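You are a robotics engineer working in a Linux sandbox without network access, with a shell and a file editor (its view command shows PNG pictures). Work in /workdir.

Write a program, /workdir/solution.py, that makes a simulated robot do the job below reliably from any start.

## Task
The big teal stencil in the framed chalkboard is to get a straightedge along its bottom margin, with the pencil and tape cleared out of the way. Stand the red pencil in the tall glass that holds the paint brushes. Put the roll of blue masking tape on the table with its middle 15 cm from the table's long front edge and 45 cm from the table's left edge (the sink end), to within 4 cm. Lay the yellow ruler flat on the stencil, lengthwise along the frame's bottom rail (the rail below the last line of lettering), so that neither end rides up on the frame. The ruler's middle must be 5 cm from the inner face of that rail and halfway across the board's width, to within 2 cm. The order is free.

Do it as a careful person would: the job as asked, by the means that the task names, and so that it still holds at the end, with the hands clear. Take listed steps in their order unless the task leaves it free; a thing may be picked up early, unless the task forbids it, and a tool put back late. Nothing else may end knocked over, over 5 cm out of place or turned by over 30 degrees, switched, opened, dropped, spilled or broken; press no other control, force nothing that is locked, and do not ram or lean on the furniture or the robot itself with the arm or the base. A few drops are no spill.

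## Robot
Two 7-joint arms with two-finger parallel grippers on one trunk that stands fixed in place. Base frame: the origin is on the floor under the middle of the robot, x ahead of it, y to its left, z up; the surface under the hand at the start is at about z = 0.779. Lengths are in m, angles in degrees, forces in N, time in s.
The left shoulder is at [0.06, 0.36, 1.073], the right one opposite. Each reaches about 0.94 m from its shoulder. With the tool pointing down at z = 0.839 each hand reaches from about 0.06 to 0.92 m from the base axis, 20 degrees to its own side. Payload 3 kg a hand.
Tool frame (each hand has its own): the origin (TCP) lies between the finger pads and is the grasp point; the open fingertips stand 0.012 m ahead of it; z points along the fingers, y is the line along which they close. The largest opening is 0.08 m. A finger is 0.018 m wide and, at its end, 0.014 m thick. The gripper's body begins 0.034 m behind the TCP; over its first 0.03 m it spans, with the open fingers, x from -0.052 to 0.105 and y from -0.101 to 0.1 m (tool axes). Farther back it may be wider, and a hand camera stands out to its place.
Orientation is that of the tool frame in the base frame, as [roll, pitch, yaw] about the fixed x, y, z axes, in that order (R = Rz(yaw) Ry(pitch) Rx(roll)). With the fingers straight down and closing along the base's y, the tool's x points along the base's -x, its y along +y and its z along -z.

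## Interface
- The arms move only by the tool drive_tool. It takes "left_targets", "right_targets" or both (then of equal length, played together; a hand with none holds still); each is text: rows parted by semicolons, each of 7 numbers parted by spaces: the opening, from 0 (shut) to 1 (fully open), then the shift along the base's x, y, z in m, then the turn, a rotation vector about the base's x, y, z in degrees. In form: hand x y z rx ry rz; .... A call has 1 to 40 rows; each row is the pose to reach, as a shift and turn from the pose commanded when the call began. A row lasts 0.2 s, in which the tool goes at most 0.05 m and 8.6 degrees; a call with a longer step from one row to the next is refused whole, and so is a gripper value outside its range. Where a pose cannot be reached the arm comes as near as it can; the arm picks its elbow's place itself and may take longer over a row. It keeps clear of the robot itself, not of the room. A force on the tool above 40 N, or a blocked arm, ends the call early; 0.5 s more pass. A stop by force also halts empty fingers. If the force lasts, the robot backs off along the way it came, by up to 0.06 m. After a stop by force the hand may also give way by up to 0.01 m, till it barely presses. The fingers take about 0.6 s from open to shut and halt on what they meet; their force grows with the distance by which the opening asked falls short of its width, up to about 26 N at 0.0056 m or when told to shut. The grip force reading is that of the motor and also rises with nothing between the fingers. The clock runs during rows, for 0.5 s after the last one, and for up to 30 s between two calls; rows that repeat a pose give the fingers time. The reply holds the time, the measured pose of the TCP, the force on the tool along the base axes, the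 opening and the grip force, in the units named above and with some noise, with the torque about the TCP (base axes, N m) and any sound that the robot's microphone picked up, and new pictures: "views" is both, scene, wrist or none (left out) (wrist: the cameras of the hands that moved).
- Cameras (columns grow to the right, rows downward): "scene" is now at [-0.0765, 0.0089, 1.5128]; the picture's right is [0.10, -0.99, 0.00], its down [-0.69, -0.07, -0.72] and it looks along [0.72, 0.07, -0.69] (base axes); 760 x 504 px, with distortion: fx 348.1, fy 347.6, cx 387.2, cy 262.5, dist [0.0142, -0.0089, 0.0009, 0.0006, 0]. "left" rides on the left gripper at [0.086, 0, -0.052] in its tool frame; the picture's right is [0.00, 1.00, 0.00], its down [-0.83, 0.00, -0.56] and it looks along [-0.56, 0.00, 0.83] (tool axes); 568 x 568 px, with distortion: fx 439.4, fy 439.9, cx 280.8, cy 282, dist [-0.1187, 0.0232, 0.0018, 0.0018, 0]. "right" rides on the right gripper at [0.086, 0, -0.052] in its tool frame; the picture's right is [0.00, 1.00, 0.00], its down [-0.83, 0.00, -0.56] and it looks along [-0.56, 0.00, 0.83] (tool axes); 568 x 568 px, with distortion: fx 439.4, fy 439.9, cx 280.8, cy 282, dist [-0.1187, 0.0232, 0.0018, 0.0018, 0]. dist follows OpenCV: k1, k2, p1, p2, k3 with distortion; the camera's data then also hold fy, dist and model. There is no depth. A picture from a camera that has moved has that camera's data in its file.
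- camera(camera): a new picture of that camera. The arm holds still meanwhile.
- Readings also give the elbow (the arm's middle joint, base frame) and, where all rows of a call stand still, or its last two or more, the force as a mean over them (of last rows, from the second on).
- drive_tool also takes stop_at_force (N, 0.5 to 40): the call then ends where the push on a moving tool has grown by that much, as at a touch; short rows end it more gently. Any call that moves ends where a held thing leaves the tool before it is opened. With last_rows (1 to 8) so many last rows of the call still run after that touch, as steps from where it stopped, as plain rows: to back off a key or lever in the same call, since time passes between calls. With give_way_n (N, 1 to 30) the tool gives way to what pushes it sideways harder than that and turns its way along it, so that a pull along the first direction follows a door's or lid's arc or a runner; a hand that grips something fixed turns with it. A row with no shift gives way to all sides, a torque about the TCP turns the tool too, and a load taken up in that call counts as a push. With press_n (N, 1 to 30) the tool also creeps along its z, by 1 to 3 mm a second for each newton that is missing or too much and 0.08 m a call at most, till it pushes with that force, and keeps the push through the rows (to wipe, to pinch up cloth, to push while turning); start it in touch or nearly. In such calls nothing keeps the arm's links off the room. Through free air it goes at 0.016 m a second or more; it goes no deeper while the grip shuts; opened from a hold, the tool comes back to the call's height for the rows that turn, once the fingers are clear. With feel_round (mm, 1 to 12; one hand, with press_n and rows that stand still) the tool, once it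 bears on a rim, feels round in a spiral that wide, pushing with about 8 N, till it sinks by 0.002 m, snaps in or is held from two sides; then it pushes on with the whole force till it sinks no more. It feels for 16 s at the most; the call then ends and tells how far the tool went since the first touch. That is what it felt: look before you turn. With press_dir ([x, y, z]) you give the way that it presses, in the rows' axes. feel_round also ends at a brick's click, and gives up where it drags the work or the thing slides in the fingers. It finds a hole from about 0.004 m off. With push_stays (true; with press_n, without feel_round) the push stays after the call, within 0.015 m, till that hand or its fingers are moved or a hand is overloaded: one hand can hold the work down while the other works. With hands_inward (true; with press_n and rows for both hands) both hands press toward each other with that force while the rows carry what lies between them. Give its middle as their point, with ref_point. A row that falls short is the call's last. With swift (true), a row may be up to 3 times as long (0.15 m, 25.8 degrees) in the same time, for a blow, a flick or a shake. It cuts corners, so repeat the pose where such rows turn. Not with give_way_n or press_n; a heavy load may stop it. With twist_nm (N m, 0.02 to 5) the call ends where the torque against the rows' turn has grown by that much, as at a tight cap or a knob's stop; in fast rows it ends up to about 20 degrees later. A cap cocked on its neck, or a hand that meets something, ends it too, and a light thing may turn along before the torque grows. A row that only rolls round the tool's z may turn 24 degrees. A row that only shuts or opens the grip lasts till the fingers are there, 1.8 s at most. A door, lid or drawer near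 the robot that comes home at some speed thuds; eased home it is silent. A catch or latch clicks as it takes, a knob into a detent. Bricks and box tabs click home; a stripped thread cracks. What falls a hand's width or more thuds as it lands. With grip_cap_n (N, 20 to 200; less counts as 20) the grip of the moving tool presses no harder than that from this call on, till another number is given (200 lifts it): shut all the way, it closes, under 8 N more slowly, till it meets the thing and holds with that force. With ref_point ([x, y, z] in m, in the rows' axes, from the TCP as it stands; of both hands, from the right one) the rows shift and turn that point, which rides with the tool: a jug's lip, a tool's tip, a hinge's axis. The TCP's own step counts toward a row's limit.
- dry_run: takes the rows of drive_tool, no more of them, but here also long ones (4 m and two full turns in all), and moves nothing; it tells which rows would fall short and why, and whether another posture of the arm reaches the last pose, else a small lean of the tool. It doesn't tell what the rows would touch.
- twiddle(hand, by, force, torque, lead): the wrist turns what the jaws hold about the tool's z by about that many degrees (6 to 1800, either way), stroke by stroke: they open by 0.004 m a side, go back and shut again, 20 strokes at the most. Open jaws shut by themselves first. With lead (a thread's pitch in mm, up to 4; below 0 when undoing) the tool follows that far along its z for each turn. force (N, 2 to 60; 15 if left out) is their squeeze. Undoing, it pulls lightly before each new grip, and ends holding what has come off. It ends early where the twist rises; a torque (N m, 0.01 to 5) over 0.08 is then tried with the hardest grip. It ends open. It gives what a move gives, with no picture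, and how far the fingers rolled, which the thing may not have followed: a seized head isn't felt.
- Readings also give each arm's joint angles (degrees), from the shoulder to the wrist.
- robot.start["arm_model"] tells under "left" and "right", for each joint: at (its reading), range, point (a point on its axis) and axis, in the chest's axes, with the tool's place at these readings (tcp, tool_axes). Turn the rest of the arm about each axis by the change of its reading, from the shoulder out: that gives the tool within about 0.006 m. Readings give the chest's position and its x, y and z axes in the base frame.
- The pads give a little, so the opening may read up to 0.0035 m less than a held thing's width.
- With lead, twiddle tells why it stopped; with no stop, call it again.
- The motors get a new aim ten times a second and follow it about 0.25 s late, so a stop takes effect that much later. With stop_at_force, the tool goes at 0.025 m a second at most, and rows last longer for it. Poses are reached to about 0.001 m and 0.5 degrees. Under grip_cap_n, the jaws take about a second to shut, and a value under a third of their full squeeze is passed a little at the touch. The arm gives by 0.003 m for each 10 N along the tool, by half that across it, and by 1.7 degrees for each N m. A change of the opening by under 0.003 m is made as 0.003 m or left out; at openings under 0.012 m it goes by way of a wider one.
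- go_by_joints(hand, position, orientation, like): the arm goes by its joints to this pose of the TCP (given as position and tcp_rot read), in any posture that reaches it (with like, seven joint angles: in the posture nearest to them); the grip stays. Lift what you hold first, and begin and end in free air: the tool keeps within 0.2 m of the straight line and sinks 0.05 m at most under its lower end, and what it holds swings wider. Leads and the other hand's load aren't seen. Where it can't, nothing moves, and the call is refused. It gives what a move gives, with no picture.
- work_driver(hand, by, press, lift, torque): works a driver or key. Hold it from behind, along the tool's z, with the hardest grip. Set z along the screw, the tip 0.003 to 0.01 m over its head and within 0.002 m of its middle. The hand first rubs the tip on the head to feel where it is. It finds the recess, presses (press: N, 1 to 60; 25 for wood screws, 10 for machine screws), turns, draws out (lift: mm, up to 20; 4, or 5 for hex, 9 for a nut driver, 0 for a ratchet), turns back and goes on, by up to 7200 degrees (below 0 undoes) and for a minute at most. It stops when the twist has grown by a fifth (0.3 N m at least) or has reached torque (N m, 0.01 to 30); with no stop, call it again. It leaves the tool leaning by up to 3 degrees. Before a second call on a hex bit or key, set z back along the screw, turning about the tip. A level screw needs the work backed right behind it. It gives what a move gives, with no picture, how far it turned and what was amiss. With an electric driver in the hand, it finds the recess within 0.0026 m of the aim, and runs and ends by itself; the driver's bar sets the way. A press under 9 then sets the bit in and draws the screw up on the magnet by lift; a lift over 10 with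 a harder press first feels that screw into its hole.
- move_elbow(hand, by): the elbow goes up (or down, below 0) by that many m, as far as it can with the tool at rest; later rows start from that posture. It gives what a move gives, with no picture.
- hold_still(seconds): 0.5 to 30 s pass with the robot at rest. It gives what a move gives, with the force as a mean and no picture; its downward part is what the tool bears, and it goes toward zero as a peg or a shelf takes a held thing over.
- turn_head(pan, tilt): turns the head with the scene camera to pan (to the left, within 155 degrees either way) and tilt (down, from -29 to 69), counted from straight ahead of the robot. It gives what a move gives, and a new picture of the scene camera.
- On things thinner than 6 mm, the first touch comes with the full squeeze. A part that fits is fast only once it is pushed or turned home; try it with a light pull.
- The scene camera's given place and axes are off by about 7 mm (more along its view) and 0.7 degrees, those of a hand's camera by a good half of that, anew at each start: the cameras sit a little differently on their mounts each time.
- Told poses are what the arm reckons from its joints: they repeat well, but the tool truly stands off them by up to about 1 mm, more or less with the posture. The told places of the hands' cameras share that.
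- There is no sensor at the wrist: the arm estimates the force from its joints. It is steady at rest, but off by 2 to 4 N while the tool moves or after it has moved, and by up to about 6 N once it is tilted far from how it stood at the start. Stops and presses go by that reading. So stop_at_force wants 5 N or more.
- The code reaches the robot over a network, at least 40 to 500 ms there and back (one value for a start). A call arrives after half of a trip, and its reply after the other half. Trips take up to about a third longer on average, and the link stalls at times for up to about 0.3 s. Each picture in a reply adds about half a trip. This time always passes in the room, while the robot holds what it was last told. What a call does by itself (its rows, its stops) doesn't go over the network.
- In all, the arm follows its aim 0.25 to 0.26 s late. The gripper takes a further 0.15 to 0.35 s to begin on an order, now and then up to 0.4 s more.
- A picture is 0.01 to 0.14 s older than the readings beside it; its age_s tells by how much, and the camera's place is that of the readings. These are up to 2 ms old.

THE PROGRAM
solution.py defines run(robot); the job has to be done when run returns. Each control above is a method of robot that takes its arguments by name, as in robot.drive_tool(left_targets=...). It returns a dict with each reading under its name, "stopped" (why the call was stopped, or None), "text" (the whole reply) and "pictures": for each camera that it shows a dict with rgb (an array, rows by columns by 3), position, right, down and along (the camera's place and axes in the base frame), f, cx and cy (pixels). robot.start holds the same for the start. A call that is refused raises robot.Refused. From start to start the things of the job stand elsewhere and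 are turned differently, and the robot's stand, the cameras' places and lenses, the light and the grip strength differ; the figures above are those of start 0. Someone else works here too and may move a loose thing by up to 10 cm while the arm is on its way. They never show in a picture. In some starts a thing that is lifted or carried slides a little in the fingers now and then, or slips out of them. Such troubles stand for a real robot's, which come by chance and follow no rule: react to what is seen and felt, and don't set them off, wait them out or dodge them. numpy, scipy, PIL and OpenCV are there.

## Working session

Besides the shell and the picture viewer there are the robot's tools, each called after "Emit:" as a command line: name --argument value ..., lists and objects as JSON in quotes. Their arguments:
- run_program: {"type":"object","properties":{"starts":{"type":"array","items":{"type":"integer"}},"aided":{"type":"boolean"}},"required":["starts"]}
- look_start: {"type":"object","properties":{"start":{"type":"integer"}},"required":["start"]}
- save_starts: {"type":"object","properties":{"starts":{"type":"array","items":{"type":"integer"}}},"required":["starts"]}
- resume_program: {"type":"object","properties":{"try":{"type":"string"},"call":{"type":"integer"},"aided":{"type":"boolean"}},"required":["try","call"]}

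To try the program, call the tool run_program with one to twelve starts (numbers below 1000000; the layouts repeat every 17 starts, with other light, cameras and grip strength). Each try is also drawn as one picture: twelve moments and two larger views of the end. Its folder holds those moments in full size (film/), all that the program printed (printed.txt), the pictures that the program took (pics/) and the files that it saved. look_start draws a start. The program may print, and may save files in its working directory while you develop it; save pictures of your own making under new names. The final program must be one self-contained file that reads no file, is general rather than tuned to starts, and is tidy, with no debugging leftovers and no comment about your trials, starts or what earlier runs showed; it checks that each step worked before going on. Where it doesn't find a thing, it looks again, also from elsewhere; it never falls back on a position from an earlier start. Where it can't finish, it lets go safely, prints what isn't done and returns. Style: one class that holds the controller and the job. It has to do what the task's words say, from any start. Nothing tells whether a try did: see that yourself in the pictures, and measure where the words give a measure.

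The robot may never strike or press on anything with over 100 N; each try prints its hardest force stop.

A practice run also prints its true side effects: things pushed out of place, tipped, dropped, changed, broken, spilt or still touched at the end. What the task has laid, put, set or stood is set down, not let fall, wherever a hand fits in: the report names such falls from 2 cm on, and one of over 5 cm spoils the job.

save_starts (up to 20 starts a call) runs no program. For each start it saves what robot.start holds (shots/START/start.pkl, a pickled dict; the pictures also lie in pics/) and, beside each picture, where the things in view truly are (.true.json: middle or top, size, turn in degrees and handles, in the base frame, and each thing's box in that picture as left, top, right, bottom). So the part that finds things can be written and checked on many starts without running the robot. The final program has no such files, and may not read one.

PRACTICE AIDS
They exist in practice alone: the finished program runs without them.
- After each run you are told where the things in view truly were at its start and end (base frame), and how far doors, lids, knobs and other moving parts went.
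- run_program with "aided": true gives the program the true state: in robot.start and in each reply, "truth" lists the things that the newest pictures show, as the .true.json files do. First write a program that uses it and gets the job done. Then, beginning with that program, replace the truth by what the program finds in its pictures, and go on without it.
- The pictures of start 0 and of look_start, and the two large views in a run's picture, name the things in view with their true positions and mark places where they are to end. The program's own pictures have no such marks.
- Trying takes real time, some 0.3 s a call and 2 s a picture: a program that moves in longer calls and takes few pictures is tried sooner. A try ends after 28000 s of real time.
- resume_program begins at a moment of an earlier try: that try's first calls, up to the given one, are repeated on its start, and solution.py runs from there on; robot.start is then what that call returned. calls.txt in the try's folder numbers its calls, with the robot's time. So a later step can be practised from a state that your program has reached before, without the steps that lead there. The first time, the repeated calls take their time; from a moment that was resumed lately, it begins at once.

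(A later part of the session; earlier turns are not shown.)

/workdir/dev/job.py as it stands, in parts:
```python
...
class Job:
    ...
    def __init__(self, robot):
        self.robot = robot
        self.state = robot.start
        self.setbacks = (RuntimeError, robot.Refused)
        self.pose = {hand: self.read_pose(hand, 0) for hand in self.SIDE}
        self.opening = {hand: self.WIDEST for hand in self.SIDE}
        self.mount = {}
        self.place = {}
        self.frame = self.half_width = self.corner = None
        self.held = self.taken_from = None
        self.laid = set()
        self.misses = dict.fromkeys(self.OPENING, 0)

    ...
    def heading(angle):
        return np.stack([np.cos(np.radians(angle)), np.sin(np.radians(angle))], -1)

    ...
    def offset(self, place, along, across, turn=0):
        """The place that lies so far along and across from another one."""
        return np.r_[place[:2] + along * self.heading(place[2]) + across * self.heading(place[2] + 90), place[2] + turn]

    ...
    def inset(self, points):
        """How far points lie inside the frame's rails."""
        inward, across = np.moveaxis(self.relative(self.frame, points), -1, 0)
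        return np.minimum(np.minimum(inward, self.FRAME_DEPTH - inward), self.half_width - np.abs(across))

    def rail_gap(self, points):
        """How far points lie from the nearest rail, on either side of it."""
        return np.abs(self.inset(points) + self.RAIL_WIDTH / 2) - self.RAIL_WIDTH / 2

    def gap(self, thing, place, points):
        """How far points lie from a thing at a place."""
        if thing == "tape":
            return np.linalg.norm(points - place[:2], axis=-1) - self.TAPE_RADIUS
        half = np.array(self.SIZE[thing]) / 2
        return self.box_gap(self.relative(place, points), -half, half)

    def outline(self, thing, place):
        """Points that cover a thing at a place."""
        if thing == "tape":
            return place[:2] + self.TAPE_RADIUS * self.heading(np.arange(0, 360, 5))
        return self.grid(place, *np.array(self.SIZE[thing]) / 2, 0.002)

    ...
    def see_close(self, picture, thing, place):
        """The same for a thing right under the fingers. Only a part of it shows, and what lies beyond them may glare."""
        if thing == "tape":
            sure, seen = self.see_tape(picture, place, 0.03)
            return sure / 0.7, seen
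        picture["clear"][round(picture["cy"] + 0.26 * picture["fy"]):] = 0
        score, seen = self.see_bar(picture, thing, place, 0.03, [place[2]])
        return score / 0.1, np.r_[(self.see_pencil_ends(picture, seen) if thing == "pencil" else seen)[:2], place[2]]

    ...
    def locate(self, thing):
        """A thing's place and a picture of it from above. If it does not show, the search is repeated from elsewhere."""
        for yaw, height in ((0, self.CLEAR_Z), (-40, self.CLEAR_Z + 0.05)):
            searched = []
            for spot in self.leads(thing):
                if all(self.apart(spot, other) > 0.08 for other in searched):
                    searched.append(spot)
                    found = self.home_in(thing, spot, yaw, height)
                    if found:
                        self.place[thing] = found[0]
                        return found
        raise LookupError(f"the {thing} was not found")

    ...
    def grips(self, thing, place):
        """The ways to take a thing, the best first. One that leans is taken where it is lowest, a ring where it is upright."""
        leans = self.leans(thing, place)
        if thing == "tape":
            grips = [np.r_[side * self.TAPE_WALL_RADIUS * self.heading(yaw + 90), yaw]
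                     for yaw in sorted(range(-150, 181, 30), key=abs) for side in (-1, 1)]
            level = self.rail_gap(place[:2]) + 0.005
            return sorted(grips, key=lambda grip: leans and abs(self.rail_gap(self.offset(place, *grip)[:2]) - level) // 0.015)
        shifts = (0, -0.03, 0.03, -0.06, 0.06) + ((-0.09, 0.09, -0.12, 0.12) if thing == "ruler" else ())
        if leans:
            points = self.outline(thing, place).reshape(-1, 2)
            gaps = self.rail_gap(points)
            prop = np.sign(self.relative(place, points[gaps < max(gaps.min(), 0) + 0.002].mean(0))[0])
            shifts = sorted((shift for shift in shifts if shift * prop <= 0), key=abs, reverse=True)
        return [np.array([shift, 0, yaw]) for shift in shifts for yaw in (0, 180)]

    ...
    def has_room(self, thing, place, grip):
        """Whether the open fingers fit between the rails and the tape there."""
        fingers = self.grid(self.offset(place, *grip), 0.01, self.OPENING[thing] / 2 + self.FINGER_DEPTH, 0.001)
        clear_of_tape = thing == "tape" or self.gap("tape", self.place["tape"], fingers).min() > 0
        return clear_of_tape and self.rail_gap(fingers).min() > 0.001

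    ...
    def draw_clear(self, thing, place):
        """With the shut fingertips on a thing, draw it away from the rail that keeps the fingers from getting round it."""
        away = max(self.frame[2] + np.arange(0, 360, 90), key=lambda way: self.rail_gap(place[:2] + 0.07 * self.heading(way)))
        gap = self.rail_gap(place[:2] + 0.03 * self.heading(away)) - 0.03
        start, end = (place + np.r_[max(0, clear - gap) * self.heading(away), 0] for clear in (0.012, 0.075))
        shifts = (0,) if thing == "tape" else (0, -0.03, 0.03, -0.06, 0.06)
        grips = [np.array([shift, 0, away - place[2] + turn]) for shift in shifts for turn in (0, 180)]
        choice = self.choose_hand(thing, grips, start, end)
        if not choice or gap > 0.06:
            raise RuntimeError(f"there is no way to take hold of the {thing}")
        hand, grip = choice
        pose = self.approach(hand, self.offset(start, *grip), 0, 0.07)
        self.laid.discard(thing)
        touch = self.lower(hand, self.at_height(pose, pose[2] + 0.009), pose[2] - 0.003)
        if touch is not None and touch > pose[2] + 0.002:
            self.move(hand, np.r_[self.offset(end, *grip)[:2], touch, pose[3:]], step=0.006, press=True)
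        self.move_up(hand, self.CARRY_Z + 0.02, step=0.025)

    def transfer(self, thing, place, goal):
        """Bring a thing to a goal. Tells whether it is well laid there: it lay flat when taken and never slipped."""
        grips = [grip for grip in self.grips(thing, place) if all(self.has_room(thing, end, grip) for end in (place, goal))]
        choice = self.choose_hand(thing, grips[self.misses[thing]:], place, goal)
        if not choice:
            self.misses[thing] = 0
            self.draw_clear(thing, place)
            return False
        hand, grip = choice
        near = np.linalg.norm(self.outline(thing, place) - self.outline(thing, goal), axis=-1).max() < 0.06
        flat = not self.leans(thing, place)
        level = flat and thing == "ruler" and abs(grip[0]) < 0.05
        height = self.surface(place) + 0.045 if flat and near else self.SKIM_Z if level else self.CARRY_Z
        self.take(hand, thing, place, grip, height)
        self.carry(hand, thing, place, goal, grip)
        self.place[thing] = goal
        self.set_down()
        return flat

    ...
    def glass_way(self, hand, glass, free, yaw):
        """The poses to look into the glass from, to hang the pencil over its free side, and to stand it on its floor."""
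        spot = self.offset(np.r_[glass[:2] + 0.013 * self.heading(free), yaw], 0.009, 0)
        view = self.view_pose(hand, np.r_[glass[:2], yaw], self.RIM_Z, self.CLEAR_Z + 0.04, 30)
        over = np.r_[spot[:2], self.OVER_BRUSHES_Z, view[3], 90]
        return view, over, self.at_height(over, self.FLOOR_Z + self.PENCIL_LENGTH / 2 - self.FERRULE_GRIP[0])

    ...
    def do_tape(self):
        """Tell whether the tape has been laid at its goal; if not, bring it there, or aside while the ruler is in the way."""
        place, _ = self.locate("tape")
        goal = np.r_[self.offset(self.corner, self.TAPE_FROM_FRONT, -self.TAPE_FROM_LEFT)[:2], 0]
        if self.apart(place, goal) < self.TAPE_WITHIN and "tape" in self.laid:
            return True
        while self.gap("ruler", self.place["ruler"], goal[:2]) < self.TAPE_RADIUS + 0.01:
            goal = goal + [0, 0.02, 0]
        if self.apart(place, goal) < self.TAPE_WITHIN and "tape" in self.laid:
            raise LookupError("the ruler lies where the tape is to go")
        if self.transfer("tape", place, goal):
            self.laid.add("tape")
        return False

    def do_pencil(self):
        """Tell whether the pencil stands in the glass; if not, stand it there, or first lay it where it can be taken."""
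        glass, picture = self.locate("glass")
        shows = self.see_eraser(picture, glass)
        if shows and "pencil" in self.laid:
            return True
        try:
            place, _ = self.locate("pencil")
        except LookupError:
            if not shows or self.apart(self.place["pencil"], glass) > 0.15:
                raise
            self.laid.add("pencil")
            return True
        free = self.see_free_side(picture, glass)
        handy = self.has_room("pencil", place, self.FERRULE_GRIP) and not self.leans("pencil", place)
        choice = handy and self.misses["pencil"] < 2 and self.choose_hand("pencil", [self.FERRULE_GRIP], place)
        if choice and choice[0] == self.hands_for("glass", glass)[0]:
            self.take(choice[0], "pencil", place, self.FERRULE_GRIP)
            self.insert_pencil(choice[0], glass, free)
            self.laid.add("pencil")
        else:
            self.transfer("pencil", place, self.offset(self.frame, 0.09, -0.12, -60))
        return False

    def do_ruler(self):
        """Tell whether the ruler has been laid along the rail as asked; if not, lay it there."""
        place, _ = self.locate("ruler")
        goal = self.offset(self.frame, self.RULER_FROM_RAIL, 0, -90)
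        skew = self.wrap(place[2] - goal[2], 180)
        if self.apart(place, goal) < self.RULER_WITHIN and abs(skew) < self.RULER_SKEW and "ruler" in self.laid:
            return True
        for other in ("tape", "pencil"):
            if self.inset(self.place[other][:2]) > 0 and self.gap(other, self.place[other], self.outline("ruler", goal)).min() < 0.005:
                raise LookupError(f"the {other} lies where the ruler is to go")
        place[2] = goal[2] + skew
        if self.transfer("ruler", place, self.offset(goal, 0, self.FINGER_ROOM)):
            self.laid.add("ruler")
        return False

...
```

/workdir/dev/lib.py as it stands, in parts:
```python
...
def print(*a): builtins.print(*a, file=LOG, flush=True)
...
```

```bash
cd /workdir/dev; python - <<'EOF'
s=open('job.py').read()
def rep(a,b):
    global s
    assert s.count(a)==1,(s.count(a),a); s=s.replace(a,b)
rep('''"""The same for a thing right under the fingers. Only a part of it shows, and what lies beyond them may glare."""''',
    '''"""The same for a thing right under the fingers. Only a part shows, and what lies beyond them may glare."""''')
rep('''"""A thing's place and a picture of it from above. If it does not show, the search is repeated from elsewhere."""''',
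    '''"""A thing's place and a picture of it from above. A search that fails is repeated from elsewhere."""''')
rep('''"""The ways to take a thing, the best first. One that leans is taken where it is lowest, a ring where it is upright."""''',
    '''"""The ways to take a thing, the best first. If it leans: a bar at its low end, a ring where it is upright."""''')
rep('''            level = self.rail_gap(place[:2]) + 0.005
            return sorted(grips, key=lambda grip: leans and abs(self.rail_gap(self.offset(place, *grip)[:2]) - level) // 0.015)
''','''            if leans:
                level = self.rail_gap(place[:2]) + 0.005
                grips.sort(key=lambda grip: abs(self.rail_gap(self.offset(place, *grip)[:2]) - level) // 0.015)
            return grips
''')
rep('''"""With the shut fingertips on a thing, draw it away from the rail that keeps the fingers from getting round it."""
        away = max(self.frame[2] + np.arange(0, 360, 90), key=lambda way: self.rail_gap(place[:2] + 0.07 * self.heading(way)))
''','''"""With the shut fingertips on a thing, draw it away from a rail that leaves the fingers no room."""
        ways = self.frame[2] + np.arange(0, 360, 90)
        away = ways[self.rail_gap(place[:2] + 0.07 * self.heading(ways)).argmax()]
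''')
rep('''        grips = [grip for grip in self.grips(thing, place) if all(self.has_room(thing, end, grip) for end in (place, goal))]
''','''        grips = [grip for grip in self.grips(thing, place)
                 if self.has_room(thing, place, grip) and self.has_room(thing, goal, grip)]
''')
rep('''"""The poses to look into the glass from, to hang the pencil over its free side, and to stand it on its floor."""''',
    '''"""The poses to look into the glass from, to hang the pencil over its free side and to stand it in."""''')
rep('''"""Tell whether the tape has been laid at its goal; if not, bring it there, or aside while the ruler is in the way."""''',
    '''"""Tell whether the tape lies at its goal; if not, lay it there, or aside while the ruler is in the way."""''')
rep('''"""Tell whether the pencil stands in the glass; if not, stand it there, or first lay it where it can be taken."""''',
    '''"""Tell whether the pencil stands in the glass; if not, stand it there, or first lay it more handily."""''')
rep('''            if self.inset(self.place[other][:2]) > 0 and self.gap(other, self.place[other], self.outline("ruler", goal)).min() < 0.005:
''','''            at = self.place[other]
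            if self.inset(at[:2]) > 0 and self.gap(other, at, self.outline("ruler", goal)).min() < 0.005:
''')
rep('self.setbacks = (RuntimeError, robot.Refused)','self.setbacks = (RuntimeError, robot.Refused, cv2.error)')
open('job.py','w').write(s)
EOF
awk 'length>120{print FILENAME":"FNR": "length}' job.py; python -m pyflakes job.py 2>&1 | head; sed -n '/def take/,$p' job.py
```

```text
python3.13: No module named pyflakes
    def take(self, hand, thing, place, grip, lift_to=CARRY_Z):
        """Take a thing, if a close look shows it still where it was, and lift it."""
        leans = self.leans(thing, place)
        pose = self.approach(hand, self.offset(place, *grip), self.OPENING[thing], 0.09 if leans else 0.05)
        if not leans:
            sure, seen = self.see_close(self.shoot(hand), thing, place)
            if sure < 1 or self.apart(seen, place) > 0.008:
                raise RuntimeError(f"the {thing} has moved")
            pose[:2] += seen[:2] - place[:2]

        floor = pose[2]
        touch = self.lower(hand, self.at_height(pose, floor + 0.006), floor + (0.004 if thing == "tape" else -0.006))
        self.laid.discard(thing)
        self.misses[thing] += 1
        if touch is not None and touch > floor + 0.012 and not leans:
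            raise RuntimeError(f"something is in the way of the fingers at the {thing}")
        if thing != "ruler":
            self.ease_off(hand, max(self.pose[hand][2] + 0.0006, floor + 0.001))
        self.set_fingers(hand, self.HELD_WIDTH[thing][0] - 0.003)
        if not self.holds(hand, thing):
            self.let_go(hand, thing)
            raise RuntimeError(f"the fingers missed the {thing}")
        self.held, self.taken_from = (hand, thing), self.pose[hand]
        self.misses[thing] = self.opening[hand] = 0
        self.move_up(hand, self.pose[hand][2] + lift_to - floor, step=0.025)

    def carry(self, hand, thing, place, goal, grip):
        """Carry a thing squarely across the bottom rail and clear of the corners, round the glass or else over it."""
        least = min(0.02, *self.glass_gap(thing, place, grip), *self.glass_gap(thing, goal, grip)) - 0.002
        inner = max(place, goal, key=lambda end: self.inset(end[:2]))
        lane = np.clip(inner[1], *(self.frame[1] + np.array([-1, 1]) * (self.half_width - 0.11)))
        z = self.pose[hand][2]
        routes = [[place, np.r_[place[0], y, goal[2]], np.r_[goal[0], y, goal[2]], goal]
                  for y in lane + np.array([0, 0.06, -0.06, 0.12, -0.12, 0.2, -0.2])]
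        if (self.inset(place[:2]) > 0) == (self.inset(goal[:2]) > 0):
            routes.insert(0, [place, goal])
        for corners in routes:
            between = np.concatenate([np.linspace(a, b, 30) for a, b in zip(corners, corners[1:])])
            way = [self.pose_at(hand, self.offset(corner, *grip), z) for corner in corners[1:]]
            if thing == "tape" and self.inset(between[-30:, :2]).max() < -0.12:
                way[-1][2] = min(z, self.TABLE_Z + 0.045)
            if all(min(self.glass_gap(thing, at, grip)) > least for at in between) and self.can_reach(hand, *way):
                return self.move(hand, *way)
        self.rise(hand)
        self.move(hand, self.at_height(way[-1], self.CLEAR_Z))
        self.move_up(hand, z)

    def set_down(self):
        """Lower the held thing till it rests, let it go and rise."""
        hand, thing = self.held
        pose = self.pose[hand]
        floor = self.surface(pose) + self.FINGERTIP
        self.lower(hand, self.at_height(pose, floor + 0.008), floor - 0.006)
        self.let_go(hand, thing)
        self.move_up(hand, self.CARRY_Z, step=0.025)

    def draw_clear(self, thing, place):
        """With the shut fingertips on a thing, draw it away from a rail that leaves the fingers no room."""
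        ways = self.frame[2] + np.arange(0, 360, 90)
        away = ways[self.rail_gap(place[:2] + 0.07 * self.heading(ways)).argmax()]
        gap = self.rail_gap(place[:2] + 0.03 * self.heading(away)) - 0.03
        start, end = (place + np.r_[max(0, clear - gap) * self.heading(away), 0] for clear in (0.012, 0.075))
        shifts = (0,) if thing == "tape" else (0, -0.03, 0.03, -0.06, 0.06)
        grips = [np.array([shift, 0, away - place[2] + turn]) for shift in shifts for turn in (0, 180)]
        choice = self.choose_hand(thing, grips, start, end)
        if not choice or gap > 0.06:
            raise RuntimeError(f"there is no way to take hold of the {thing}")
        hand, grip = choice
        pose = self.approach(hand, self.offset(start, *grip), 0, 0.07)
        self.laid.discard(thing)
        touch = self.lower(hand, self.at_height(pose, pose[2] + 0.009), pose[2] - 0.003)
        if touch is not None and touch > pose[2] + 0.002:
            self.move(hand, np.r_[self.offset(end, *grip)[:2], touch, pose[3:]], step=0.006, press=True)
        self.move_up(hand, self.CARRY_Z + 0.02, step=0.025)

    def transfer(self, thing, place, goal):
        """Bring a thing to a goal. Tells whether it is well laid there: it lay flat when taken and never slipped."""
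        grips = [grip for grip in self.grips(thing, place)
                 if self.has_room(thing, place, grip) and self.has_room(thing, goal, grip)]
        choice = self.choose_hand(thing, grips[self.misses[thing]:], place, goal)
        if not choice:
            self.misses[thing] = 0
            self.draw_clear(thing, place)
            return False
        hand, grip = choice
        near = np.linalg.norm(self.outline(thing, place) - self.outline(thing, goal), axis=-1).max() < 0.06
        flat = not self.leans(thing, place)
        level = flat and thing == "ruler" and abs(grip[0]) < 0.05
        height = self.surface(place) + 0.045 if flat and near else self.SKIM_Z if level else self.CARRY_Z
        self.take(hand, thing, place, grip, height)
        self.carry(hand, thing, place, goal, grip)
        self.place[thing] = goal
        self.set_down()
        return flat

    def clear_hands(self):
        """Put what is still held back where it was taken, and bring both hands to rest."""
        for _ in range(3):
            try:
                if self.held:
                    hand, thing = self.held
                    self.rise(hand)
                    self.move(hand, *(self.at_height(self.taken_from, z) for z in (self.CLEAR_Z, self.CARRY_Z)))
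                    self.place[thing] = np.r_[self.taken_from[:2], 0]
                    self.set_down()
                for hand in sorted(self.SIDE, key=lambda hand: self.pose[hand][2]):
                    self.park(hand)
                return
            except self.setbacks:
                continue

    # ---------------------------------------------------------------- the pencil and the glass

    def glass_way(self, hand, glass, free, yaw):
        """The poses to look into the glass from, to hang the pencil over its free side and to stand it in."""
        spot = self.offset(np.r_[glass[:2] + 0.013 * self.heading(free), yaw], 0.009, 0)
        view = self.view_pose(hand, np.r_[glass[:2], yaw], self.RIM_Z, self.CLEAR_Z + 0.04, 30)
        over = np.r_[spot[:2], self.OVER_BRUSHES_Z, view[3], 90]
        return view, over, self.at_height(over, self.FLOOR_Z + self.PENCIL_LENGTH / 2 - self.FERRULE_GRIP[0])

    def choose_side(self, hand, glass, free):
        """The side from which a level hand reaches the glass, as near to the free side as can be."""
        for turn in sorted(range(-80, 81, 8), key=abs):
            view, over, standing = self.glass_way(hand, glass, free, free + turn)
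            upright = np.r_[view[:4], 0]
            if self.can_reach(hand, upright, view, over, standing):
                return free + turn
        raise RuntimeError("the hand cannot reach the free side of the glass")

    def insert_pencil(self, hand, glass, free):
        """With the pencil held by its ferrule: check the glass again, turn the hand level and stand the pencil in."""
        self.rise(hand)
        for _ in range(3):
            yaw = self.choose_side(hand, glass, free)
            view = self.glass_way(hand, glass, free, yaw)[0]
            self.move(hand, np.r_[view[:4], 0], view)
            picture = self.shoot(hand)
            sure, seen = self.see(picture, "glass", glass, 0.15)
            if sure < 1:
                raise RuntimeError("the glass is not where it was")
            moved, glass = self.apart(seen, glass), seen
            self.place["glass"] = glass
            if moved < 0.008:
                break
        else:
            raise RuntimeError("the glass keeps moving")

        view, over, standing = self.glass_way(hand, glass, free, yaw)
        self.move(hand, over, self.at_height(over, self.CLEAR_Z))
        try:
            touch = self.lower(hand, self.at_height(standing, standing[2] + 0.012), self.RIM_Z + 0.011)
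            if touch is None or touch > standing[2] + 0.018:
                raise RuntimeError("the pencil did not come down on the floor of the glass")
            self.held, self.place["pencil"] = None, glass
            self.set_fingers(hand, 0.016)
        finally:
            self.move_up(hand, self.CLEAR_Z, step=0.02)
            self.move(hand, over, np.r_[view[:4], 0])

    # ---------------------------------------------------------------- the job

    def do_tape(self):
        """Tell whether the tape lies at its goal; if not, lay it there, or aside while the ruler is in the way."""
        place, _ = self.locate("tape")
        goal = np.r_[self.offset(self.corner, self.TAPE_FROM_FRONT, -self.TAPE_FROM_LEFT)[:2], 0]
        if self.apart(place, goal) < self.TAPE_WITHIN and "tape" in self.laid:
            return True
        while self.gap("ruler", self.place["ruler"], goal[:2]) < self.TAPE_RADIUS + 0.01:
            goal = goal + [0, 0.02, 0]
        if self.apart(place, goal) < self.TAPE_WITHIN and "tape" in self.laid:
            raise LookupError("the ruler lies where the tape is to go")
        if self.transfer("tape", place, goal):
            self.laid.add("tape")
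        return False

    def do_pencil(self):
        """Tell whether the pencil stands in the glass; if not, stand it there, or first lay it more handily."""
        glass, picture = self.locate("glass")
        shows = self.see_eraser(picture, glass)
        if shows and "pencil" in self.laid:
            return True
        try:
            place, _ = self.locate("pencil")
        except LookupError:
            if not shows or self.apart(self.place["pencil"], glass) > 0.15:
                raise
            self.laid.add("pencil")
            return True
        free = self.see_free_side(picture, glass)
        handy = self.has_room("pencil", place, self.FERRULE_GRIP) and not self.leans("pencil", place)
        choice = handy and self.misses["pencil"] < 2 and self.choose_hand("pencil", [self.FERRULE_GRIP], place)
        if choice and choice[0] == self.hands_for("glass", glass)[0]:
            self.take(choice[0], "pencil", place, self.FERRULE_GRIP)
            self.insert_pencil(choice[0], glass, free)
            self.laid.add("pencil")
        else:
            self.transfer("pencil", place, self.offset(self.frame, 0.09, -0.12, -60))
        return False

    def do_ruler(self):
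        """Tell whether the ruler has been laid along the rail as asked; if not, lay it there."""
        place, _ = self.locate("ruler")
        goal = self.offset(self.frame, self.RULER_FROM_RAIL, 0, -90)
        skew = self.wrap(place[2] - goal[2], 180)
        if self.apart(place, goal) < self.RULER_WITHIN and abs(skew) < self.RULER_SKEW and "ruler" in self.laid:
            return True
        for other in ("tape", "pencil"):
            at = self.place[other]
            if self.inset(at[:2]) > 0 and self.gap(other, at, self.outline("ruler", goal)).min() < 0.005:
                raise LookupError(f"the {other} lies where the ruler is to go")
        place[2] = goal[2] + skew
        if self.transfer("ruler", place, self.offset(goal, 0, self.FINGER_ROOM)):
            self.laid.add("ruler")
        return False

    def survey(self):
        if self.frame is None:
            self.find_frame()
        if self.corner is None:
            self.find_corner()
        for thing in ("ruler", "glass"):
            self.locate(thing)
        return True

    def repeat(self, step):
        """Repeat a step till it finds itself done. Gives why it is not done (or None) and the number of repeats."""
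        why = None
        for repeats in range(12):
            try:
                if step():
                    return None, repeats
                why = "it did not end where it should"
            except LookupError as missing:
                return str(missing), repeats
            except self.setbacks as setback:
                why = str(setback)
                self.clear_hands()
        return why, repeats

    def run(self):
        steps = {"the tape is not in its place": self.do_tape,
                 "the pencil does not stand in the glass": self.do_pencil,
                 "the ruler does not lie along the rail": self.do_ruler}
        undone = dict.fromkeys(steps, self.repeat(self.survey)[0])
        if not any(undone.values()):
            for _ in range(3):
                results = {name: self.repeat(step) for name, step in steps.items()}
                undone = {name: why for name, (why, _) in results.items()}
                if not any(repeats for _, repeats in results.values()):
                    break
        self.clear_hands()
        for name, why in undone.items():
            if why:
                print(f"Not done: {name}, as {why}.")


def run(robot):
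    Job(robot).run()
```

```bash
cd /workdir; cp dev/job.py solution.py; cp dev/job.py dev/job_v5.py; python -c "import solution; print('ok')"; grep -c -i "truth\|open(" solution.py
```

```text
ok
0
```

Emit:
run_program --starts '[100,101,102,103,104,105,106,107,108,109,110,111]'

```text
start 100: the program ran to its end; ended at 352 s after 219 calls; force stops 0; side effects: none; picture: runs/018_start100/film.png
truly, at the start (base frame, m): pencil middle [0.631, -0.17, 0.792], turned -70.0 degrees; tall glass middle [0.327, -0.328, 0.854], turned 103.0 degrees; masking tape middle [0.65, 0.02, 0.801], turned -90.0 degrees; wooden table leaf top [0.36, -0.13, 0.779], turned -90.0 degrees; ruler middle [0.403, 0.008, 0.78], turned -85.0 degrees; screen transfer middle [0.703, -0.1, 0.789], its own corners [[0.556, 0.128, 0.789], [0.556, -0.329, 0.789], [0.85, -0.329, 0.789], [0.85, 0.128, 0.789]], 99% lying open; art brush middle [0.316, -0.31, 0.905], turned 121.0 degrees; art brush middle [0.308, -0.318, 0.905], turned 152.0 degrees; art brush middle [0.316, -0.345, 0.903], turned -163.0 degrees; art brush middle [0.306, -0.336, 0.905], turned -160.0 degrees
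truly, at the end (base frame, m): tall glass middle [0.327, -0.328, 0.854], turned 103.0 degrees; masking tape middle [0.36, 0.246, 0.791], turned -90.0 degrees; wooden table leaf top [0.36, -0.13, 0.779], turned -90.0 degrees; ruler middle [0.611, -0.104, 0.79], turned -90.0 degrees; screen transfer middle [0.703, -0.1, 0.789], its own corners [[0.556, 0.128, 0.789], [0.556, -0.329, 0.789], [0.85, -0.329, 0.789], [0.85, 0.128, 0.789]], 99% lying open; art brush middle [0.316, -0.345, 0.903], turned -163.0 degrees; art brush middle [0.306, -0.336, 0.905], turned -160.0 degrees; art brush middle [0.308, -0.318, 0.905], turned 152.0 degrees; art brush middle [0.316, -0.31, 0.905], turned 121.0 degrees; small squeegee middle [0.56, -0.625, 0.782], turned 94.0 degrees

start 101: the program ran to its end; ended at 656 s after 529 calls; force stops 0; side effects: none; picture: runs/018_start101/film.png
truly, at the start (base frame, m): pencil middle [0.681, -0.17, 0.792], turned -70.0 degrees; tall glass middle [0.434, -0.498, 0.854], turned -66.0 degrees; masking tape middle [0.7, 0.02, 0.801], turned -90.0 degrees; wooden table leaf top [0.41, -0.13, 0.779], turned -90.0 degrees; ruler middle [0.318, -0.04, 0.78], turned -85.0 degrees; screen transfer middle [0.753, -0.1, 0.789], its own corners [[0.606, 0.129, 0.789], [0.606, -0.328, 0.789], [0.9, -0.328, 0.789], [0.9, 0.129, 0.789]], 99% lying open; art brush middle [0.453, -0.486, 0.905], turned 31.0 degrees; art brush middle [0.442, -0.48, 0.903], turned 28.0 degrees; art brush middle [0.455, -0.504, 0.905], turned -17.0 degrees; art brush middle [0.448, -0.514, 0.905], turned -48.0 degrees; red paste jar middle [0.664, -0.403, 0.802], turned 5.0 degrees; red paste lid middle [0.633, -0.481, 0.788], turned -90.0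 degrees; yellow paste jar middle [0.738, -0.398, 0.802], turned 5.0 degrees; yellow paste lid middle [0.731, -0.477, 0.788], turned -90.0 degrees
truly, at the end (base frame, m): pencil middle [0.438, -0.505, 0.878], turned 164.0 degrees; tall glass middle [0.434, -0.498, 0.854], turned -66.0 degrees; masking tape middle [0.41, 0.247, 0.791], turned -90.0 degrees; wooden table leaf top [0.41, -0.13, 0.779], turned -90.0 degrees; ruler middle [0.658, -0.101, 0.79], turned -91.0 degrees; screen transfer middle [0.753, -0.1, 0.789], its own corners [[0.606, 0.129, 0.789], [0.606, -0.328, 0.789], [0.9, -0.328, 0.789], [0.9, 0.129, 0.789]], 99% lying open; art brush middle [0.448, -0.514, 0.905], turned -49.0 degrees; art brush middle [0.455, -0.504, 0.905], turned -14.0 degrees; art brush middle [0.453, -0.486, 0.905], turned 31.0 degrees; art brush middle [0.442, -0.48, 0.903], turned 28.0 degrees
truly, parts that move: dryer switch slides from 0 (shut) to 12 (open) mm: 0 at the start, 0 to 0 on the way, 0 at the end
Not done: the pencil does not stand in the glass, as the pencil was not found.

start 102: the program ran to its end; ended at 225 s after 154 calls; force stops 0; side effects: none; picture: runs/018_start102/film.png
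truly, at the start (base frame, m): pencil middle [0.731, -0.12, 0.792], turned -70.0 degrees; tall glass middle [0.413, -0.467, 0.854], turned -14.0 degrees; masking tape middle [0.75, 0.07, 0.801], turned -90.0 degrees; wooden table leaf top [0.46, -0.08, 0.779], turned -90.0 degrees; ruler middle [0.435, -0.083, 0.78], turned -85.0 degrees; screen transfer middle [0.803, -0.05, 0.789], its own corners [[0.656, 0.178, 0.789], [0.656, -0.279, 0.789], [0.95, -0.279, 0.789], [0.95, 0.178, 0.789]], 99% lying open; art brush middle [0.415, -0.445, 0.905], turned 84.0 degrees; art brush middle [0.43, -0.454, 0.905], turned 36.0 degrees; art brush middle [0.403, -0.45, 0.903], turned 80.0 degrees; art brush middle [0.434, -0.466, 0.905], turned 4.0 degrees
truly, at the end (base frame, m): pencil middle [0.426, -0.472, 0.877], turned -166.0 degrees; tall glass middle [0.413, -0.467, 0.854], turned -14.0 degrees; masking tape middle [0.467, 0.301, 0.791], turned -90.0 degrees; wooden table leaf top [0.46, -0.08, 0.779], turned -90.0 degrees; ruler middle [0.709, -0.049, 0.79], turned -90.0 degrees; screen transfer middle [0.803, -0.05, 0.789], its own corners [[0.656, 0.178, 0.789], [0.656, -0.279, 0.789], [0.95, -0.279, 0.789], [0.95, 0.178, 0.789]], 99% lying open; art brush middle [0.433, -0.462, 0.905], turned 22.0 degrees; art brush middle [0.43, -0.454, 0.905], turned 37.0 degrees; art brush middle [0.403, -0.45, 0.903], turned 80.0 degrees; art brush middle [0.415, -0.445, 0.905], turned 84.0 degrees

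start 103: the program ran to its end; ended at 357 s after 223 calls; force stops 0; side effects: none; picture: runs/018_start103/film.png
truly, at the start (base frame, m): pencil middle [0.631, -0.12, 0.792], turned -70.0 degrees; tall glass middle [0.38, -0.21, 0.854], turned -125.0 degrees; masking tape middle [0.65, 0.07, 0.801], turned -90.0 degrees; wooden table leaf top [0.36, -0.08, 0.779], turned -90.0 degrees; ruler middle [0.251, -0.029, 0.78], turned -85.0 degrees; screen transfer middle [0.703, -0.05, 0.789], its own corners [[0.556, 0.178, 0.789], [0.556, -0.279, 0.789], [0.85, -0.279, 0.789], [0.85, 0.178, 0.789]], 99% lying open; art brush middle [0.4, -0.22, 0.905], turned -28.0 degrees; art brush middle [0.4, -0.207, 0.903], turned -31.0 degrees; art brush middle [0.385, -0.231, 0.905], turned -76.0 degrees; art brush middle [0.374, -0.23, 0.905], turned -107.0 degrees; red paste jar middle [0.614, -0.353, 0.802], turned 5.0 degrees; yellow paste jar middle [0.688, -0.348, 0.802], turned 5.0 degrees; red paste lid middle [0.583, -0.431, 0.788], turned -90.0 degrees; white paste jar middle [0.761, -0.37, 0.802], turned 5.0 degrees; hardboard panel middle [0.743, -0.114, 0.781], turned -90.0 degrees; yellow paste lid middle [0.681, -0.427, 0.788], turned -90.0 degrees
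truly, at the end (base frame, m): pencil middle [0.366, -0.195, 0.879], turned -49.0 degrees; tall glass middle [0.38, -0.21, 0.854], turned -125.0 degrees; masking tape middle [0.368, 0.3, 0.791], turned -90.0 degrees; wooden table leaf top [0.36, -0.08, 0.779], turned -90.0 degrees; ruler middle [0.609, -0.051, 0.79], turned -91.0 degrees; screen transfer middle [0.703, -0.05, 0.789], its own corners [[0.556, 0.178, 0.789], [0.556, -0.279, 0.789], [0.85, -0.279, 0.789], [0.85, 0.178, 0.789]], 99% lying open; small squeegee middle [0.56, -0.575, 0.782], turned 94.0 degrees; art brush middle [0.385, -0.231, 0.905], turned -76.0 degrees; art brush middle [0.374, -0.23, 0.905], turned -107.0 degrees

start 104: the program ran to its end; ended at 292 s after 174 calls; force stops 0; side effects: none; picture: runs/018_start104/film.png
truly, at the start (base frame, m): pencil middle [0.631, -0.12, 0.792], turned -70.0 degrees; tall glass middle [0.462, -0.461, 0.854], turned -70.0 degrees; masking tape middle [0.65, 0.07, 0.801], turned -90.0 degrees; wooden table leaf top [0.36, -0.08, 0.779], turned -90.0 degrees; ruler middle [0.246, -0.011, 0.78], turned -85.0 degrees; screen transfer middle [0.703, -0.05, 0.789], its own corners [[0.556, 0.178, 0.789], [0.556, -0.279, 0.789], [0.85, -0.279, 0.789], [0.85, 0.178, 0.789]], 99% lying open; art brush middle [0.471, -0.443, 0.903], turned 25.0 degrees; art brush middle [0.481, -0.451, 0.905], turned 28.0 degrees; art brush middle [0.482, -0.468, 0.905], turned -20.0 degrees; art brush middle [0.475, -0.478, 0.905], turned -51.0 degrees; red paste jar middle [0.614, -0.353, 0.802], turned 5.0 degrees; yellow paste jar middle [0.688, -0.348, 0.802], turned 5.0 degrees; red paste lid middle [0.583, -0.431, 0.788], turned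 -90.0 degrees
truly, at the end (base frame, m): pencil middle [0.459, -0.447, 0.877], turned -127.0 degrees; tall glass middle [0.462, -0.461, 0.854], turned -70.0 degrees; masking tape middle [0.363, 0.298, 0.791], turned -90.0 degrees; wooden table leaf top [0.36, -0.08, 0.779], turned -90.0 degrees; ruler middle [0.612, -0.05, 0.79], turned -89.0 degrees; screen transfer middle [0.703, -0.05, 0.789], its own corners [[0.556, 0.178, 0.789], [0.556, -0.279, 0.789], [0.85, -0.279, 0.789], [0.85, 0.178, 0.789]], 99% lying open; art brush middle [0.475, -0.478, 0.905], turned -51.0 degrees; art brush middle [0.482, -0.468, 0.905], turned -20.0 degrees; art brush middle [0.481, -0.451, 0.905], turned 28.0 degrees; art brush middle [0.471, -0.443, 0.903], turned 25.0 degrees; small squeegee middle [0.56, -0.575, 0.782], turned 94.0 degrees

start 105: the program ran to its end; ended at 227 s after 152 calls; force stops 0; side effects: none; picture: runs/018_start105/film.png
truly, at the start (base frame, m): pencil middle [0.681, -0.17, 0.792], turned -70.0 degrees; tall glass middle [0.424, -0.361, 0.854], turned -163.0 degrees; masking tape middle [0.7, 0.02, 0.801], turned -90.0 degrees; wooden table leaf top [0.41, -0.13, 0.779], turned -90.0 degrees; ruler middle [0.348, -0.059, 0.78], turned -85.0 degrees; screen transfer middle [0.753, -0.1, 0.789], its own corners [[0.606, 0.128, 0.789], [0.606, -0.329, 0.789], [0.9, -0.329, 0.789], [0.9, 0.128, 0.789]], 99% lying open; art brush middle [0.441, -0.371, 0.903], turned -69.0 degrees; art brush middle [0.433, -0.381, 0.905], turned -65.0 degrees; art brush middle [0.415, -0.381, 0.905], turned -113.0 degrees; art brush middle [0.407, -0.373, 0.905], turned -145.0 degrees
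truly, at the end (base frame, m): pencil middle [0.439, -0.359, 0.877], turned 139.0 degrees; tall glass middle [0.424, -0.361, 0.854], turned -163.0 degrees; masking tape middle [0.411, 0.246, 0.791], turned -90.0 degrees; wooden table leaf top [0.41, -0.13, 0.779], turned -90.0 degrees; ruler middle [0.66, -0.101, 0.79], turned -90.0 degrees; screen transfer middle [0.753, -0.1, 0.789], its own corners [[0.606, 0.128, 0.789], [0.606, -0.329, 0.789], [0.9, -0.329, 0.789], [0.9, 0.128, 0.789]], 99% lying open; art brush middle [0.415, -0.381, 0.905], turned -113.0 degrees; art brush middle [0.433, -0.381, 0.905], turned -65.0 degrees; art brush middle [0.407, -0.373, 0.905], turned -145.0 degrees; art brush middle [0.441, -0.371, 0.903], turned -69.0 degrees

start 106: the program ran to its end; ended at 259 s after 164 calls; force stops 0; side effects: none; picture: runs/018_start106/film.png
truly, at the start (base frame, m): pencil middle [0.681, -0.17, 0.792], turned -70.0 degrees; tall glass middle [0.436, -0.375, 0.854], turned -34.0 degrees; masking tape middle [0.7, 0.02, 0.801], turned -90.0 degrees; wooden table leaf top [0.41, -0.13, 0.779], turned -90.0 degrees; ruler middle [0.331, -0.079, 0.78], turned -85.0 degrees; screen transfer middle [0.753, -0.1, 0.789], its own corners [[0.606, 0.129, 0.789], [0.606, -0.328, 0.789], [0.9, -0.328, 0.789], [0.9, 0.129, 0.789]], 99% lying open; art brush middle [0.457, -0.369, 0.905], turned 16.0 degrees; art brush middle [0.456, -0.381, 0.905], turned -16.0 degrees; art brush middle [0.446, -0.355, 0.905], turned 64.0 degrees; art brush middle [0.433, -0.355, 0.903], turned 61.0 degrees; red paste jar middle [0.664, -0.403, 0.802], turned 5.0 degrees
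truly, at the end (base frame, m): pencil middle [0.443, -0.367, 0.876], turned -140.0 degrees; tall glass middle [0.436, -0.375, 0.854], turned -34.0 degrees; masking tape middle [0.41, 0.247, 0.791], turned -91.0 degrees; wooden table leaf top [0.41, -0.13, 0.779], turned -90.0 degrees; ruler middle [0.66, -0.102, 0.79], turned -90.0 degrees; screen transfer middle [0.753, -0.1, 0.789], its own corners [[0.606, 0.129, 0.789], [0.606, -0.328, 0.789], [0.9, -0.328, 0.789], [0.9, 0.129, 0.789]], 99% lying open; art brush middle [0.456, -0.381, 0.905], turned -15.0 degrees; art brush middle [0.457, -0.369, 0.905], turned 17.0 degrees; art brush middle [0.446, -0.355, 0.905], turned 65.0 degrees; art brush middle [0.433, -0.355, 0.903], turned 61.0 degrees
truly, parts that move: dryer switch slides from 0 (shut) to 12 (open) mm: 0 at the start, 0 to 0 on the way, 0 at the end

start 107: the program ran to its end; ended at 242 s after 152 calls; force stops 0; side effects: none; picture: runs/018_start107/film.png
truly, at the start (base frame, m): pencil middle [0.631, -0.12, 0.792], turned -70.0 degrees; tall glass middle [0.247, -0.082, 0.854], turned -120.0 degrees; masking tape middle [0.65, 0.07, 0.801], turned -90.0 degrees; ruler middle [0.469, 0.145, 0.78], turned -85.0 degrees; screen transfer middle [0.703, -0.05, 0.789], its own corners [[0.556, 0.178, 0.789], [0.556, -0.279, 0.789], [0.85, -0.279, 0.789], [0.85, 0.178, 0.789]], 99% lying open; red paste jar middle [0.614, -0.353, 0.802], turned 5.0 degrees; yellow paste jar middle [0.688, -0.348, 0.802], turned 5.0 degrees; art brush middle [0.267, -0.09, 0.905], turned -22.0 degrees
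truly, at the end (base frame, m): pencil middle [0.256, -0.071, 0.877], turned -178.0 degrees; tall glass middle [0.247, -0.082, 0.854], turned -120.0 degrees; masking tape middle [0.368, 0.298, 0.791], turned -89.0 degrees; ruler middle [0.61, -0.051, 0.79], turned -90.0 degrees; screen transfer middle [0.703, -0.05, 0.789], its own corners [[0.556, 0.178, 0.789], [0.556, -0.279, 0.789], [0.85, -0.279, 0.789], [0.85, 0.178, 0.789]], 99% lying open; small squeegee middle [0.56, -0.575, 0.782], turned 94.0 degrees

start 108: the program ran to its end; ended at 276 s after 193 calls; force stops 1, the hardest at 40 N; side effects: none; picture: runs/018_start108/film.png
truly, at the start (base frame, m): pencil middle [0.681, -0.12, 0.792], turned -70.0 degrees; tall glass middle [0.44, -0.402, 0.854], turned -165.0 degrees; masking tape middle [0.7, 0.07, 0.801], turned -90.0 degrees; wooden table leaf top [0.41, -0.08, 0.779], turned -90.0 degrees; ruler middle [0.425, 0.0, 0.78], turned -85.0 degrees; screen transfer middle [0.753, -0.05, 0.789], its own corners [[0.606, 0.178, 0.789], [0.606, -0.279, 0.789], [0.9, -0.279, 0.789], [0.9, 0.178, 0.789]], 99% lying open; art brush middle [0.457, -0.413, 0.903], turned -71.0 degrees; art brush middle [0.448, -0.422, 0.905], turned -68.0 degrees; art brush middle [0.422, -0.413, 0.905], turned -147.0 degrees; art brush middle [0.431, -0.422, 0.905], turned -116.0 degrees; red paste jar middle [0.664, -0.353, 0.802], turned 5.0 degrees
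truly, at the end (base frame, m): pencil middle [0.441, -0.413, 0.877], turned 93.0 degrees; tall glass middle [0.44, -0.402, 0.854], turned -165.0 degrees; masking tape middle [0.416, 0.302, 0.791], turned -105.0 degrees; wooden table leaf top [0.41, -0.08, 0.779], turned -90.0 degrees; ruler middle [0.66, -0.052, 0.79], turned -90.0 degrees; screen transfer middle [0.753, -0.05, 0.789], its own corners [[0.606, 0.178, 0.789], [0.606, -0.279, 0.789], [0.9, -0.279, 0.789], [0.9, 0.178, 0.789]], 99% lying open; art brush middle [0.431, -0.422, 0.905], turned -115.0 degrees; art brush middle [0.449, -0.422, 0.905], turned -65.0 degrees; art brush middle [0.422, -0.413, 0.905], turned -147.0 degrees; art brush middle [0.457, -0.413, 0.903], turned -71.0 degrees

start 109: the program ran to its end; ended at 343 s after 207 calls; force stops 0; side effects: none; picture: runs/018_start109/film.png
truly, at the start (base frame, m): pencil middle [0.681, -0.17, 0.792], turned -70.0 degrees; tall glass middle [0.33, -0.459, 0.854], turned -129.0 degrees; masking tape middle [0.7, 0.02, 0.801], turned -90.0 degrees; wooden table leaf top [0.41, -0.13, 0.779], turned -90.0 degrees; ruler middle [0.365, -0.119, 0.78], turned -85.0 degrees; screen transfer middle [0.753, -0.1, 0.789], its own corners [[0.606, 0.129, 0.789], [0.606, -0.328, 0.789], [0.9, -0.328, 0.789], [0.9, 0.129, 0.789]], 99% lying open; art brush middle [0.35, -0.457, 0.903], turned -34.0 degrees; art brush middle [0.349, -0.47, 0.905], turned -31.0 degrees; art brush middle [0.334, -0.48, 0.905], turned -79.0 degrees; art brush middle [0.323, -0.479, 0.905], turned -110.0 degrees; red paste jar middle [0.664, -0.403, 0.802], turned 5.0 degrees; yellow paste jar middle [0.738, -0.398, 0.802], turned 5.0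 degrees; red paste lid middle [0.633, -0.481, 0.788], turned -90.0 degrees
truly, at the end (base frame, m): pencil middle [0.325, -0.444, 0.878], turned -95.0 degrees; tall glass middle [0.33, -0.459, 0.854], turned -128.0 degrees; masking tape middle [0.41, 0.248, 0.791], turned -89.0 degrees; wooden table leaf top [0.41, -0.13, 0.779], turned -90.0 degrees; ruler middle [0.66, -0.101, 0.79], turned -90.0 degrees; screen transfer middle [0.753, -0.1, 0.789], its own corners [[0.606, 0.129, 0.789], [0.606, -0.328, 0.789], [0.9, -0.328, 0.789], [0.9, 0.129, 0.789]], 99% lying open; art brush middle [0.334, -0.48, 0.905], turned -79.0 degrees; art brush middle [0.349, -0.47, 0.905], turned -31.0 degrees; art brush middle [0.323, -0.479, 0.905], turned -111.0 degrees; art brush middle [0.35, -0.458, 0.903], turned -34.0 degrees

start 110: the program ran to its end; ended at 322 s after 201 calls; force stops 0; side effects: none; picture: runs/018_start110/film.png
truly, at the start (base frame, m): pencil middle [0.631, -0.12, 0.792], turned -70.0 degrees; tall glass middle [0.379, -0.371, 0.854], turned -121.0 degrees; masking tape middle [0.65, 0.07, 0.801], turned -90.0 degrees; wooden table leaf top [0.36, -0.08, 0.779], turned -90.0 degrees; ruler middle [0.306, 0.054, 0.78], turned -85.0 degrees; screen transfer middle [0.703, -0.05, 0.789], its own corners [[0.556, 0.179, 0.789], [0.556, -0.278, 0.789], [0.85, -0.278, 0.789], [0.85, 0.179, 0.789]], 99% lying open; art brush middle [0.398, -0.367, 0.903], turned -26.0 degrees; art brush middle [0.399, -0.379, 0.905], turned -23.0 degrees; art brush middle [0.386, -0.391, 0.905], turned -71.0 degrees; art brush middle [0.374, -0.391, 0.905], turned -102.0 degrees; red paste jar middle [0.614, -0.353, 0.802], turned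 5.0 degrees; yellow paste jar middle [0.688, -0.348, 0.802], turned 5.0 degrees; red paste lid middle [0.583, -0.431, 0.788], turned -90.0 degrees; yellow paste lid middle [0.681, -0.427, 0.788], turned -90.0 degrees; white paste jar middle [0.761, -0.37, 0.802], turned 5.0 degrees
truly, at the end (base frame, m): pencil middle [0.376, -0.378, 0.878], turned 118.0 degrees; tall glass middle [0.379, -0.371, 0.854], turned -120.0 degrees; masking tape middle [0.367, 0.299, 0.791], turned -91.0 degrees; wooden table leaf top [0.36, -0.08, 0.779], turned -90.0 degrees; ruler middle [0.611, -0.05, 0.79], turned -90.0 degrees; screen transfer middle [0.703, -0.05, 0.789], its own corners [[0.556, 0.179, 0.789], [0.556, -0.278, 0.789], [0.85, -0.279, 0.789], [0.85, 0.178, 0.789]], 99% lying open; art brush middle [0.386, -0.391, 0.905], turned -71.0 degrees; art brush middle [0.374, -0.391, 0.905], turned -102.0 degrees; art brush middle [0.399, -0.379, 0.905], turned -23.0 degrees; art brush middle [0.398, -0.367, 0.903], turned -26.0 degrees; small squeegee middle [0.56, -0.575, 0.782], turned 94.0 degrees

start 111: the program ran to its end; ended at 272 s after 174 calls; force stops 0; side effects: none; picture: runs/018_start111/film.png
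truly, at the start (base frame, m): pencil middle [0.731, -0.17, 0.792], turned -70.0 degrees; tall glass middle [0.544, -0.514, 0.854], turned 123.0 degrees; masking tape middle [0.75, 0.02, 0.801], turned -90.0 degrees; wooden table leaf top [0.46, -0.13, 0.779], turned -90.0 degrees; ruler middle [0.543, -0.141, 0.78], turned -85.0 degrees; screen transfer middle [0.803, -0.1, 0.789], its own corners [[0.656, 0.129, 0.789], [0.656, -0.328, 0.789], [0.95, -0.328, 0.789], [0.95, 0.129, 0.789]], 99% lying open; art brush middle [0.528, -0.501, 0.905], turned 141.0 degrees; art brush middle [0.523, -0.511, 0.905], turned 172.0 degrees; art brush middle [0.527, -0.528, 0.905], turned -139.0 degrees; art brush middle [0.539, -0.533, 0.903], turned -143.0 degrees
truly, at the end (base frame, m): pencil middle [0.56, -0.509, 0.878], turned -160.0 degrees; tall glass middle [0.544, -0.514, 0.854], turned 123.0 degrees; masking tape middle [0.464, 0.25, 0.791], turned -90.0 degrees; wooden table leaf top [0.46, -0.13, 0.779], turned -90.0 degrees; ruler middle [0.708, -0.1, 0.79], turned -90.0 degrees; screen transfer middle [0.803, -0.1, 0.789], its own corners [[0.656, 0.129, 0.789], [0.656, -0.328, 0.789], [0.95, -0.328, 0.789], [0.95, 0.129, 0.789]], 99% lying open; art brush middle [0.527, -0.528, 0.905], turned -139.0 degrees; art brush middle [0.523, -0.511, 0.905], turned 172.0 degrees; art brush middle [0.539, -0.533, 0.903], turned -143.0 degrees; art brush middle [0.528, -0.501, 0.905], turned 141.0 degrees
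```

```bash
cd /workdir/dev; ls ../runs/018_start100/film ../runs/018_start100/pics | grep png | tr '\n' ' '; echo; ls ../runs/018_start101/pics | grep png | head -40 | tr '\n' ' '; echo; head -5 ../runs/018_start108/calls.txt | cut -c1-200; grep -n -i "limit\|force" ../runs/018_start108/calls.txt | grep -v stop_at | cut -c1-250 | head
```

```text
00_0s.png 01_21s.png 02_45s.png 03_62s.png 04_85s.png 05_104s.png 06_130s.png 07_155s.png 08_192s.png 09_240s.png 10_282s.png 11_352s.png 000_left.png 000_right.png 000_scene.png 006_scene.png 009_right.png 013_right.png 016_right.png 023_left.png 026_left.png 030_left.png 033_left.png 037_left.png 040_scene.png 044_left.png 048_scene.png 051_right.png 058_left.png 061_left.png 066_left.png 089_left.png 095_right.png 098_right.png 102_right.png 107_right.png 121_right.png 124_right.png 128_right.png 133_right.png 148_right.png 151_right.png 155_right.png 159_right.png 171_right.png 182_right.png 187_left.png 192_left.png 199_left.png 202_left.png 206_left.png 217_left.png 222_left.png 239_left.png 242_left.png 248_right.png 253_left.png 
000_left.png 000_right.png 000_scene.png 006_scene.png 009_right.png 013_right.png 016_right.png 022_left.png 026_left.png 029_left.png 033_left.png 036_left.png 040_scene.png 044_left.png 047_scene.png 050_right.png 056_left.png 060_left.png 064_left.png 084_left.png 089_right.png 093_right.png 097_right.png 102_right.png 118_right.png 130_right.png 133_right.png 136_scene.png 139_right.png 143_right.png 146_right.png 149_right.png 153_right.png 156_right.png 159_right.png 163_right.png 166_right.png 169_right.png 172_right.png 176_right.png 
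1 0.1 s dry_run
2 3.1 s drive_tool
3 3.2 s dry_run
4 5.8 s drive_tool
5 7.0 s turn_head
```

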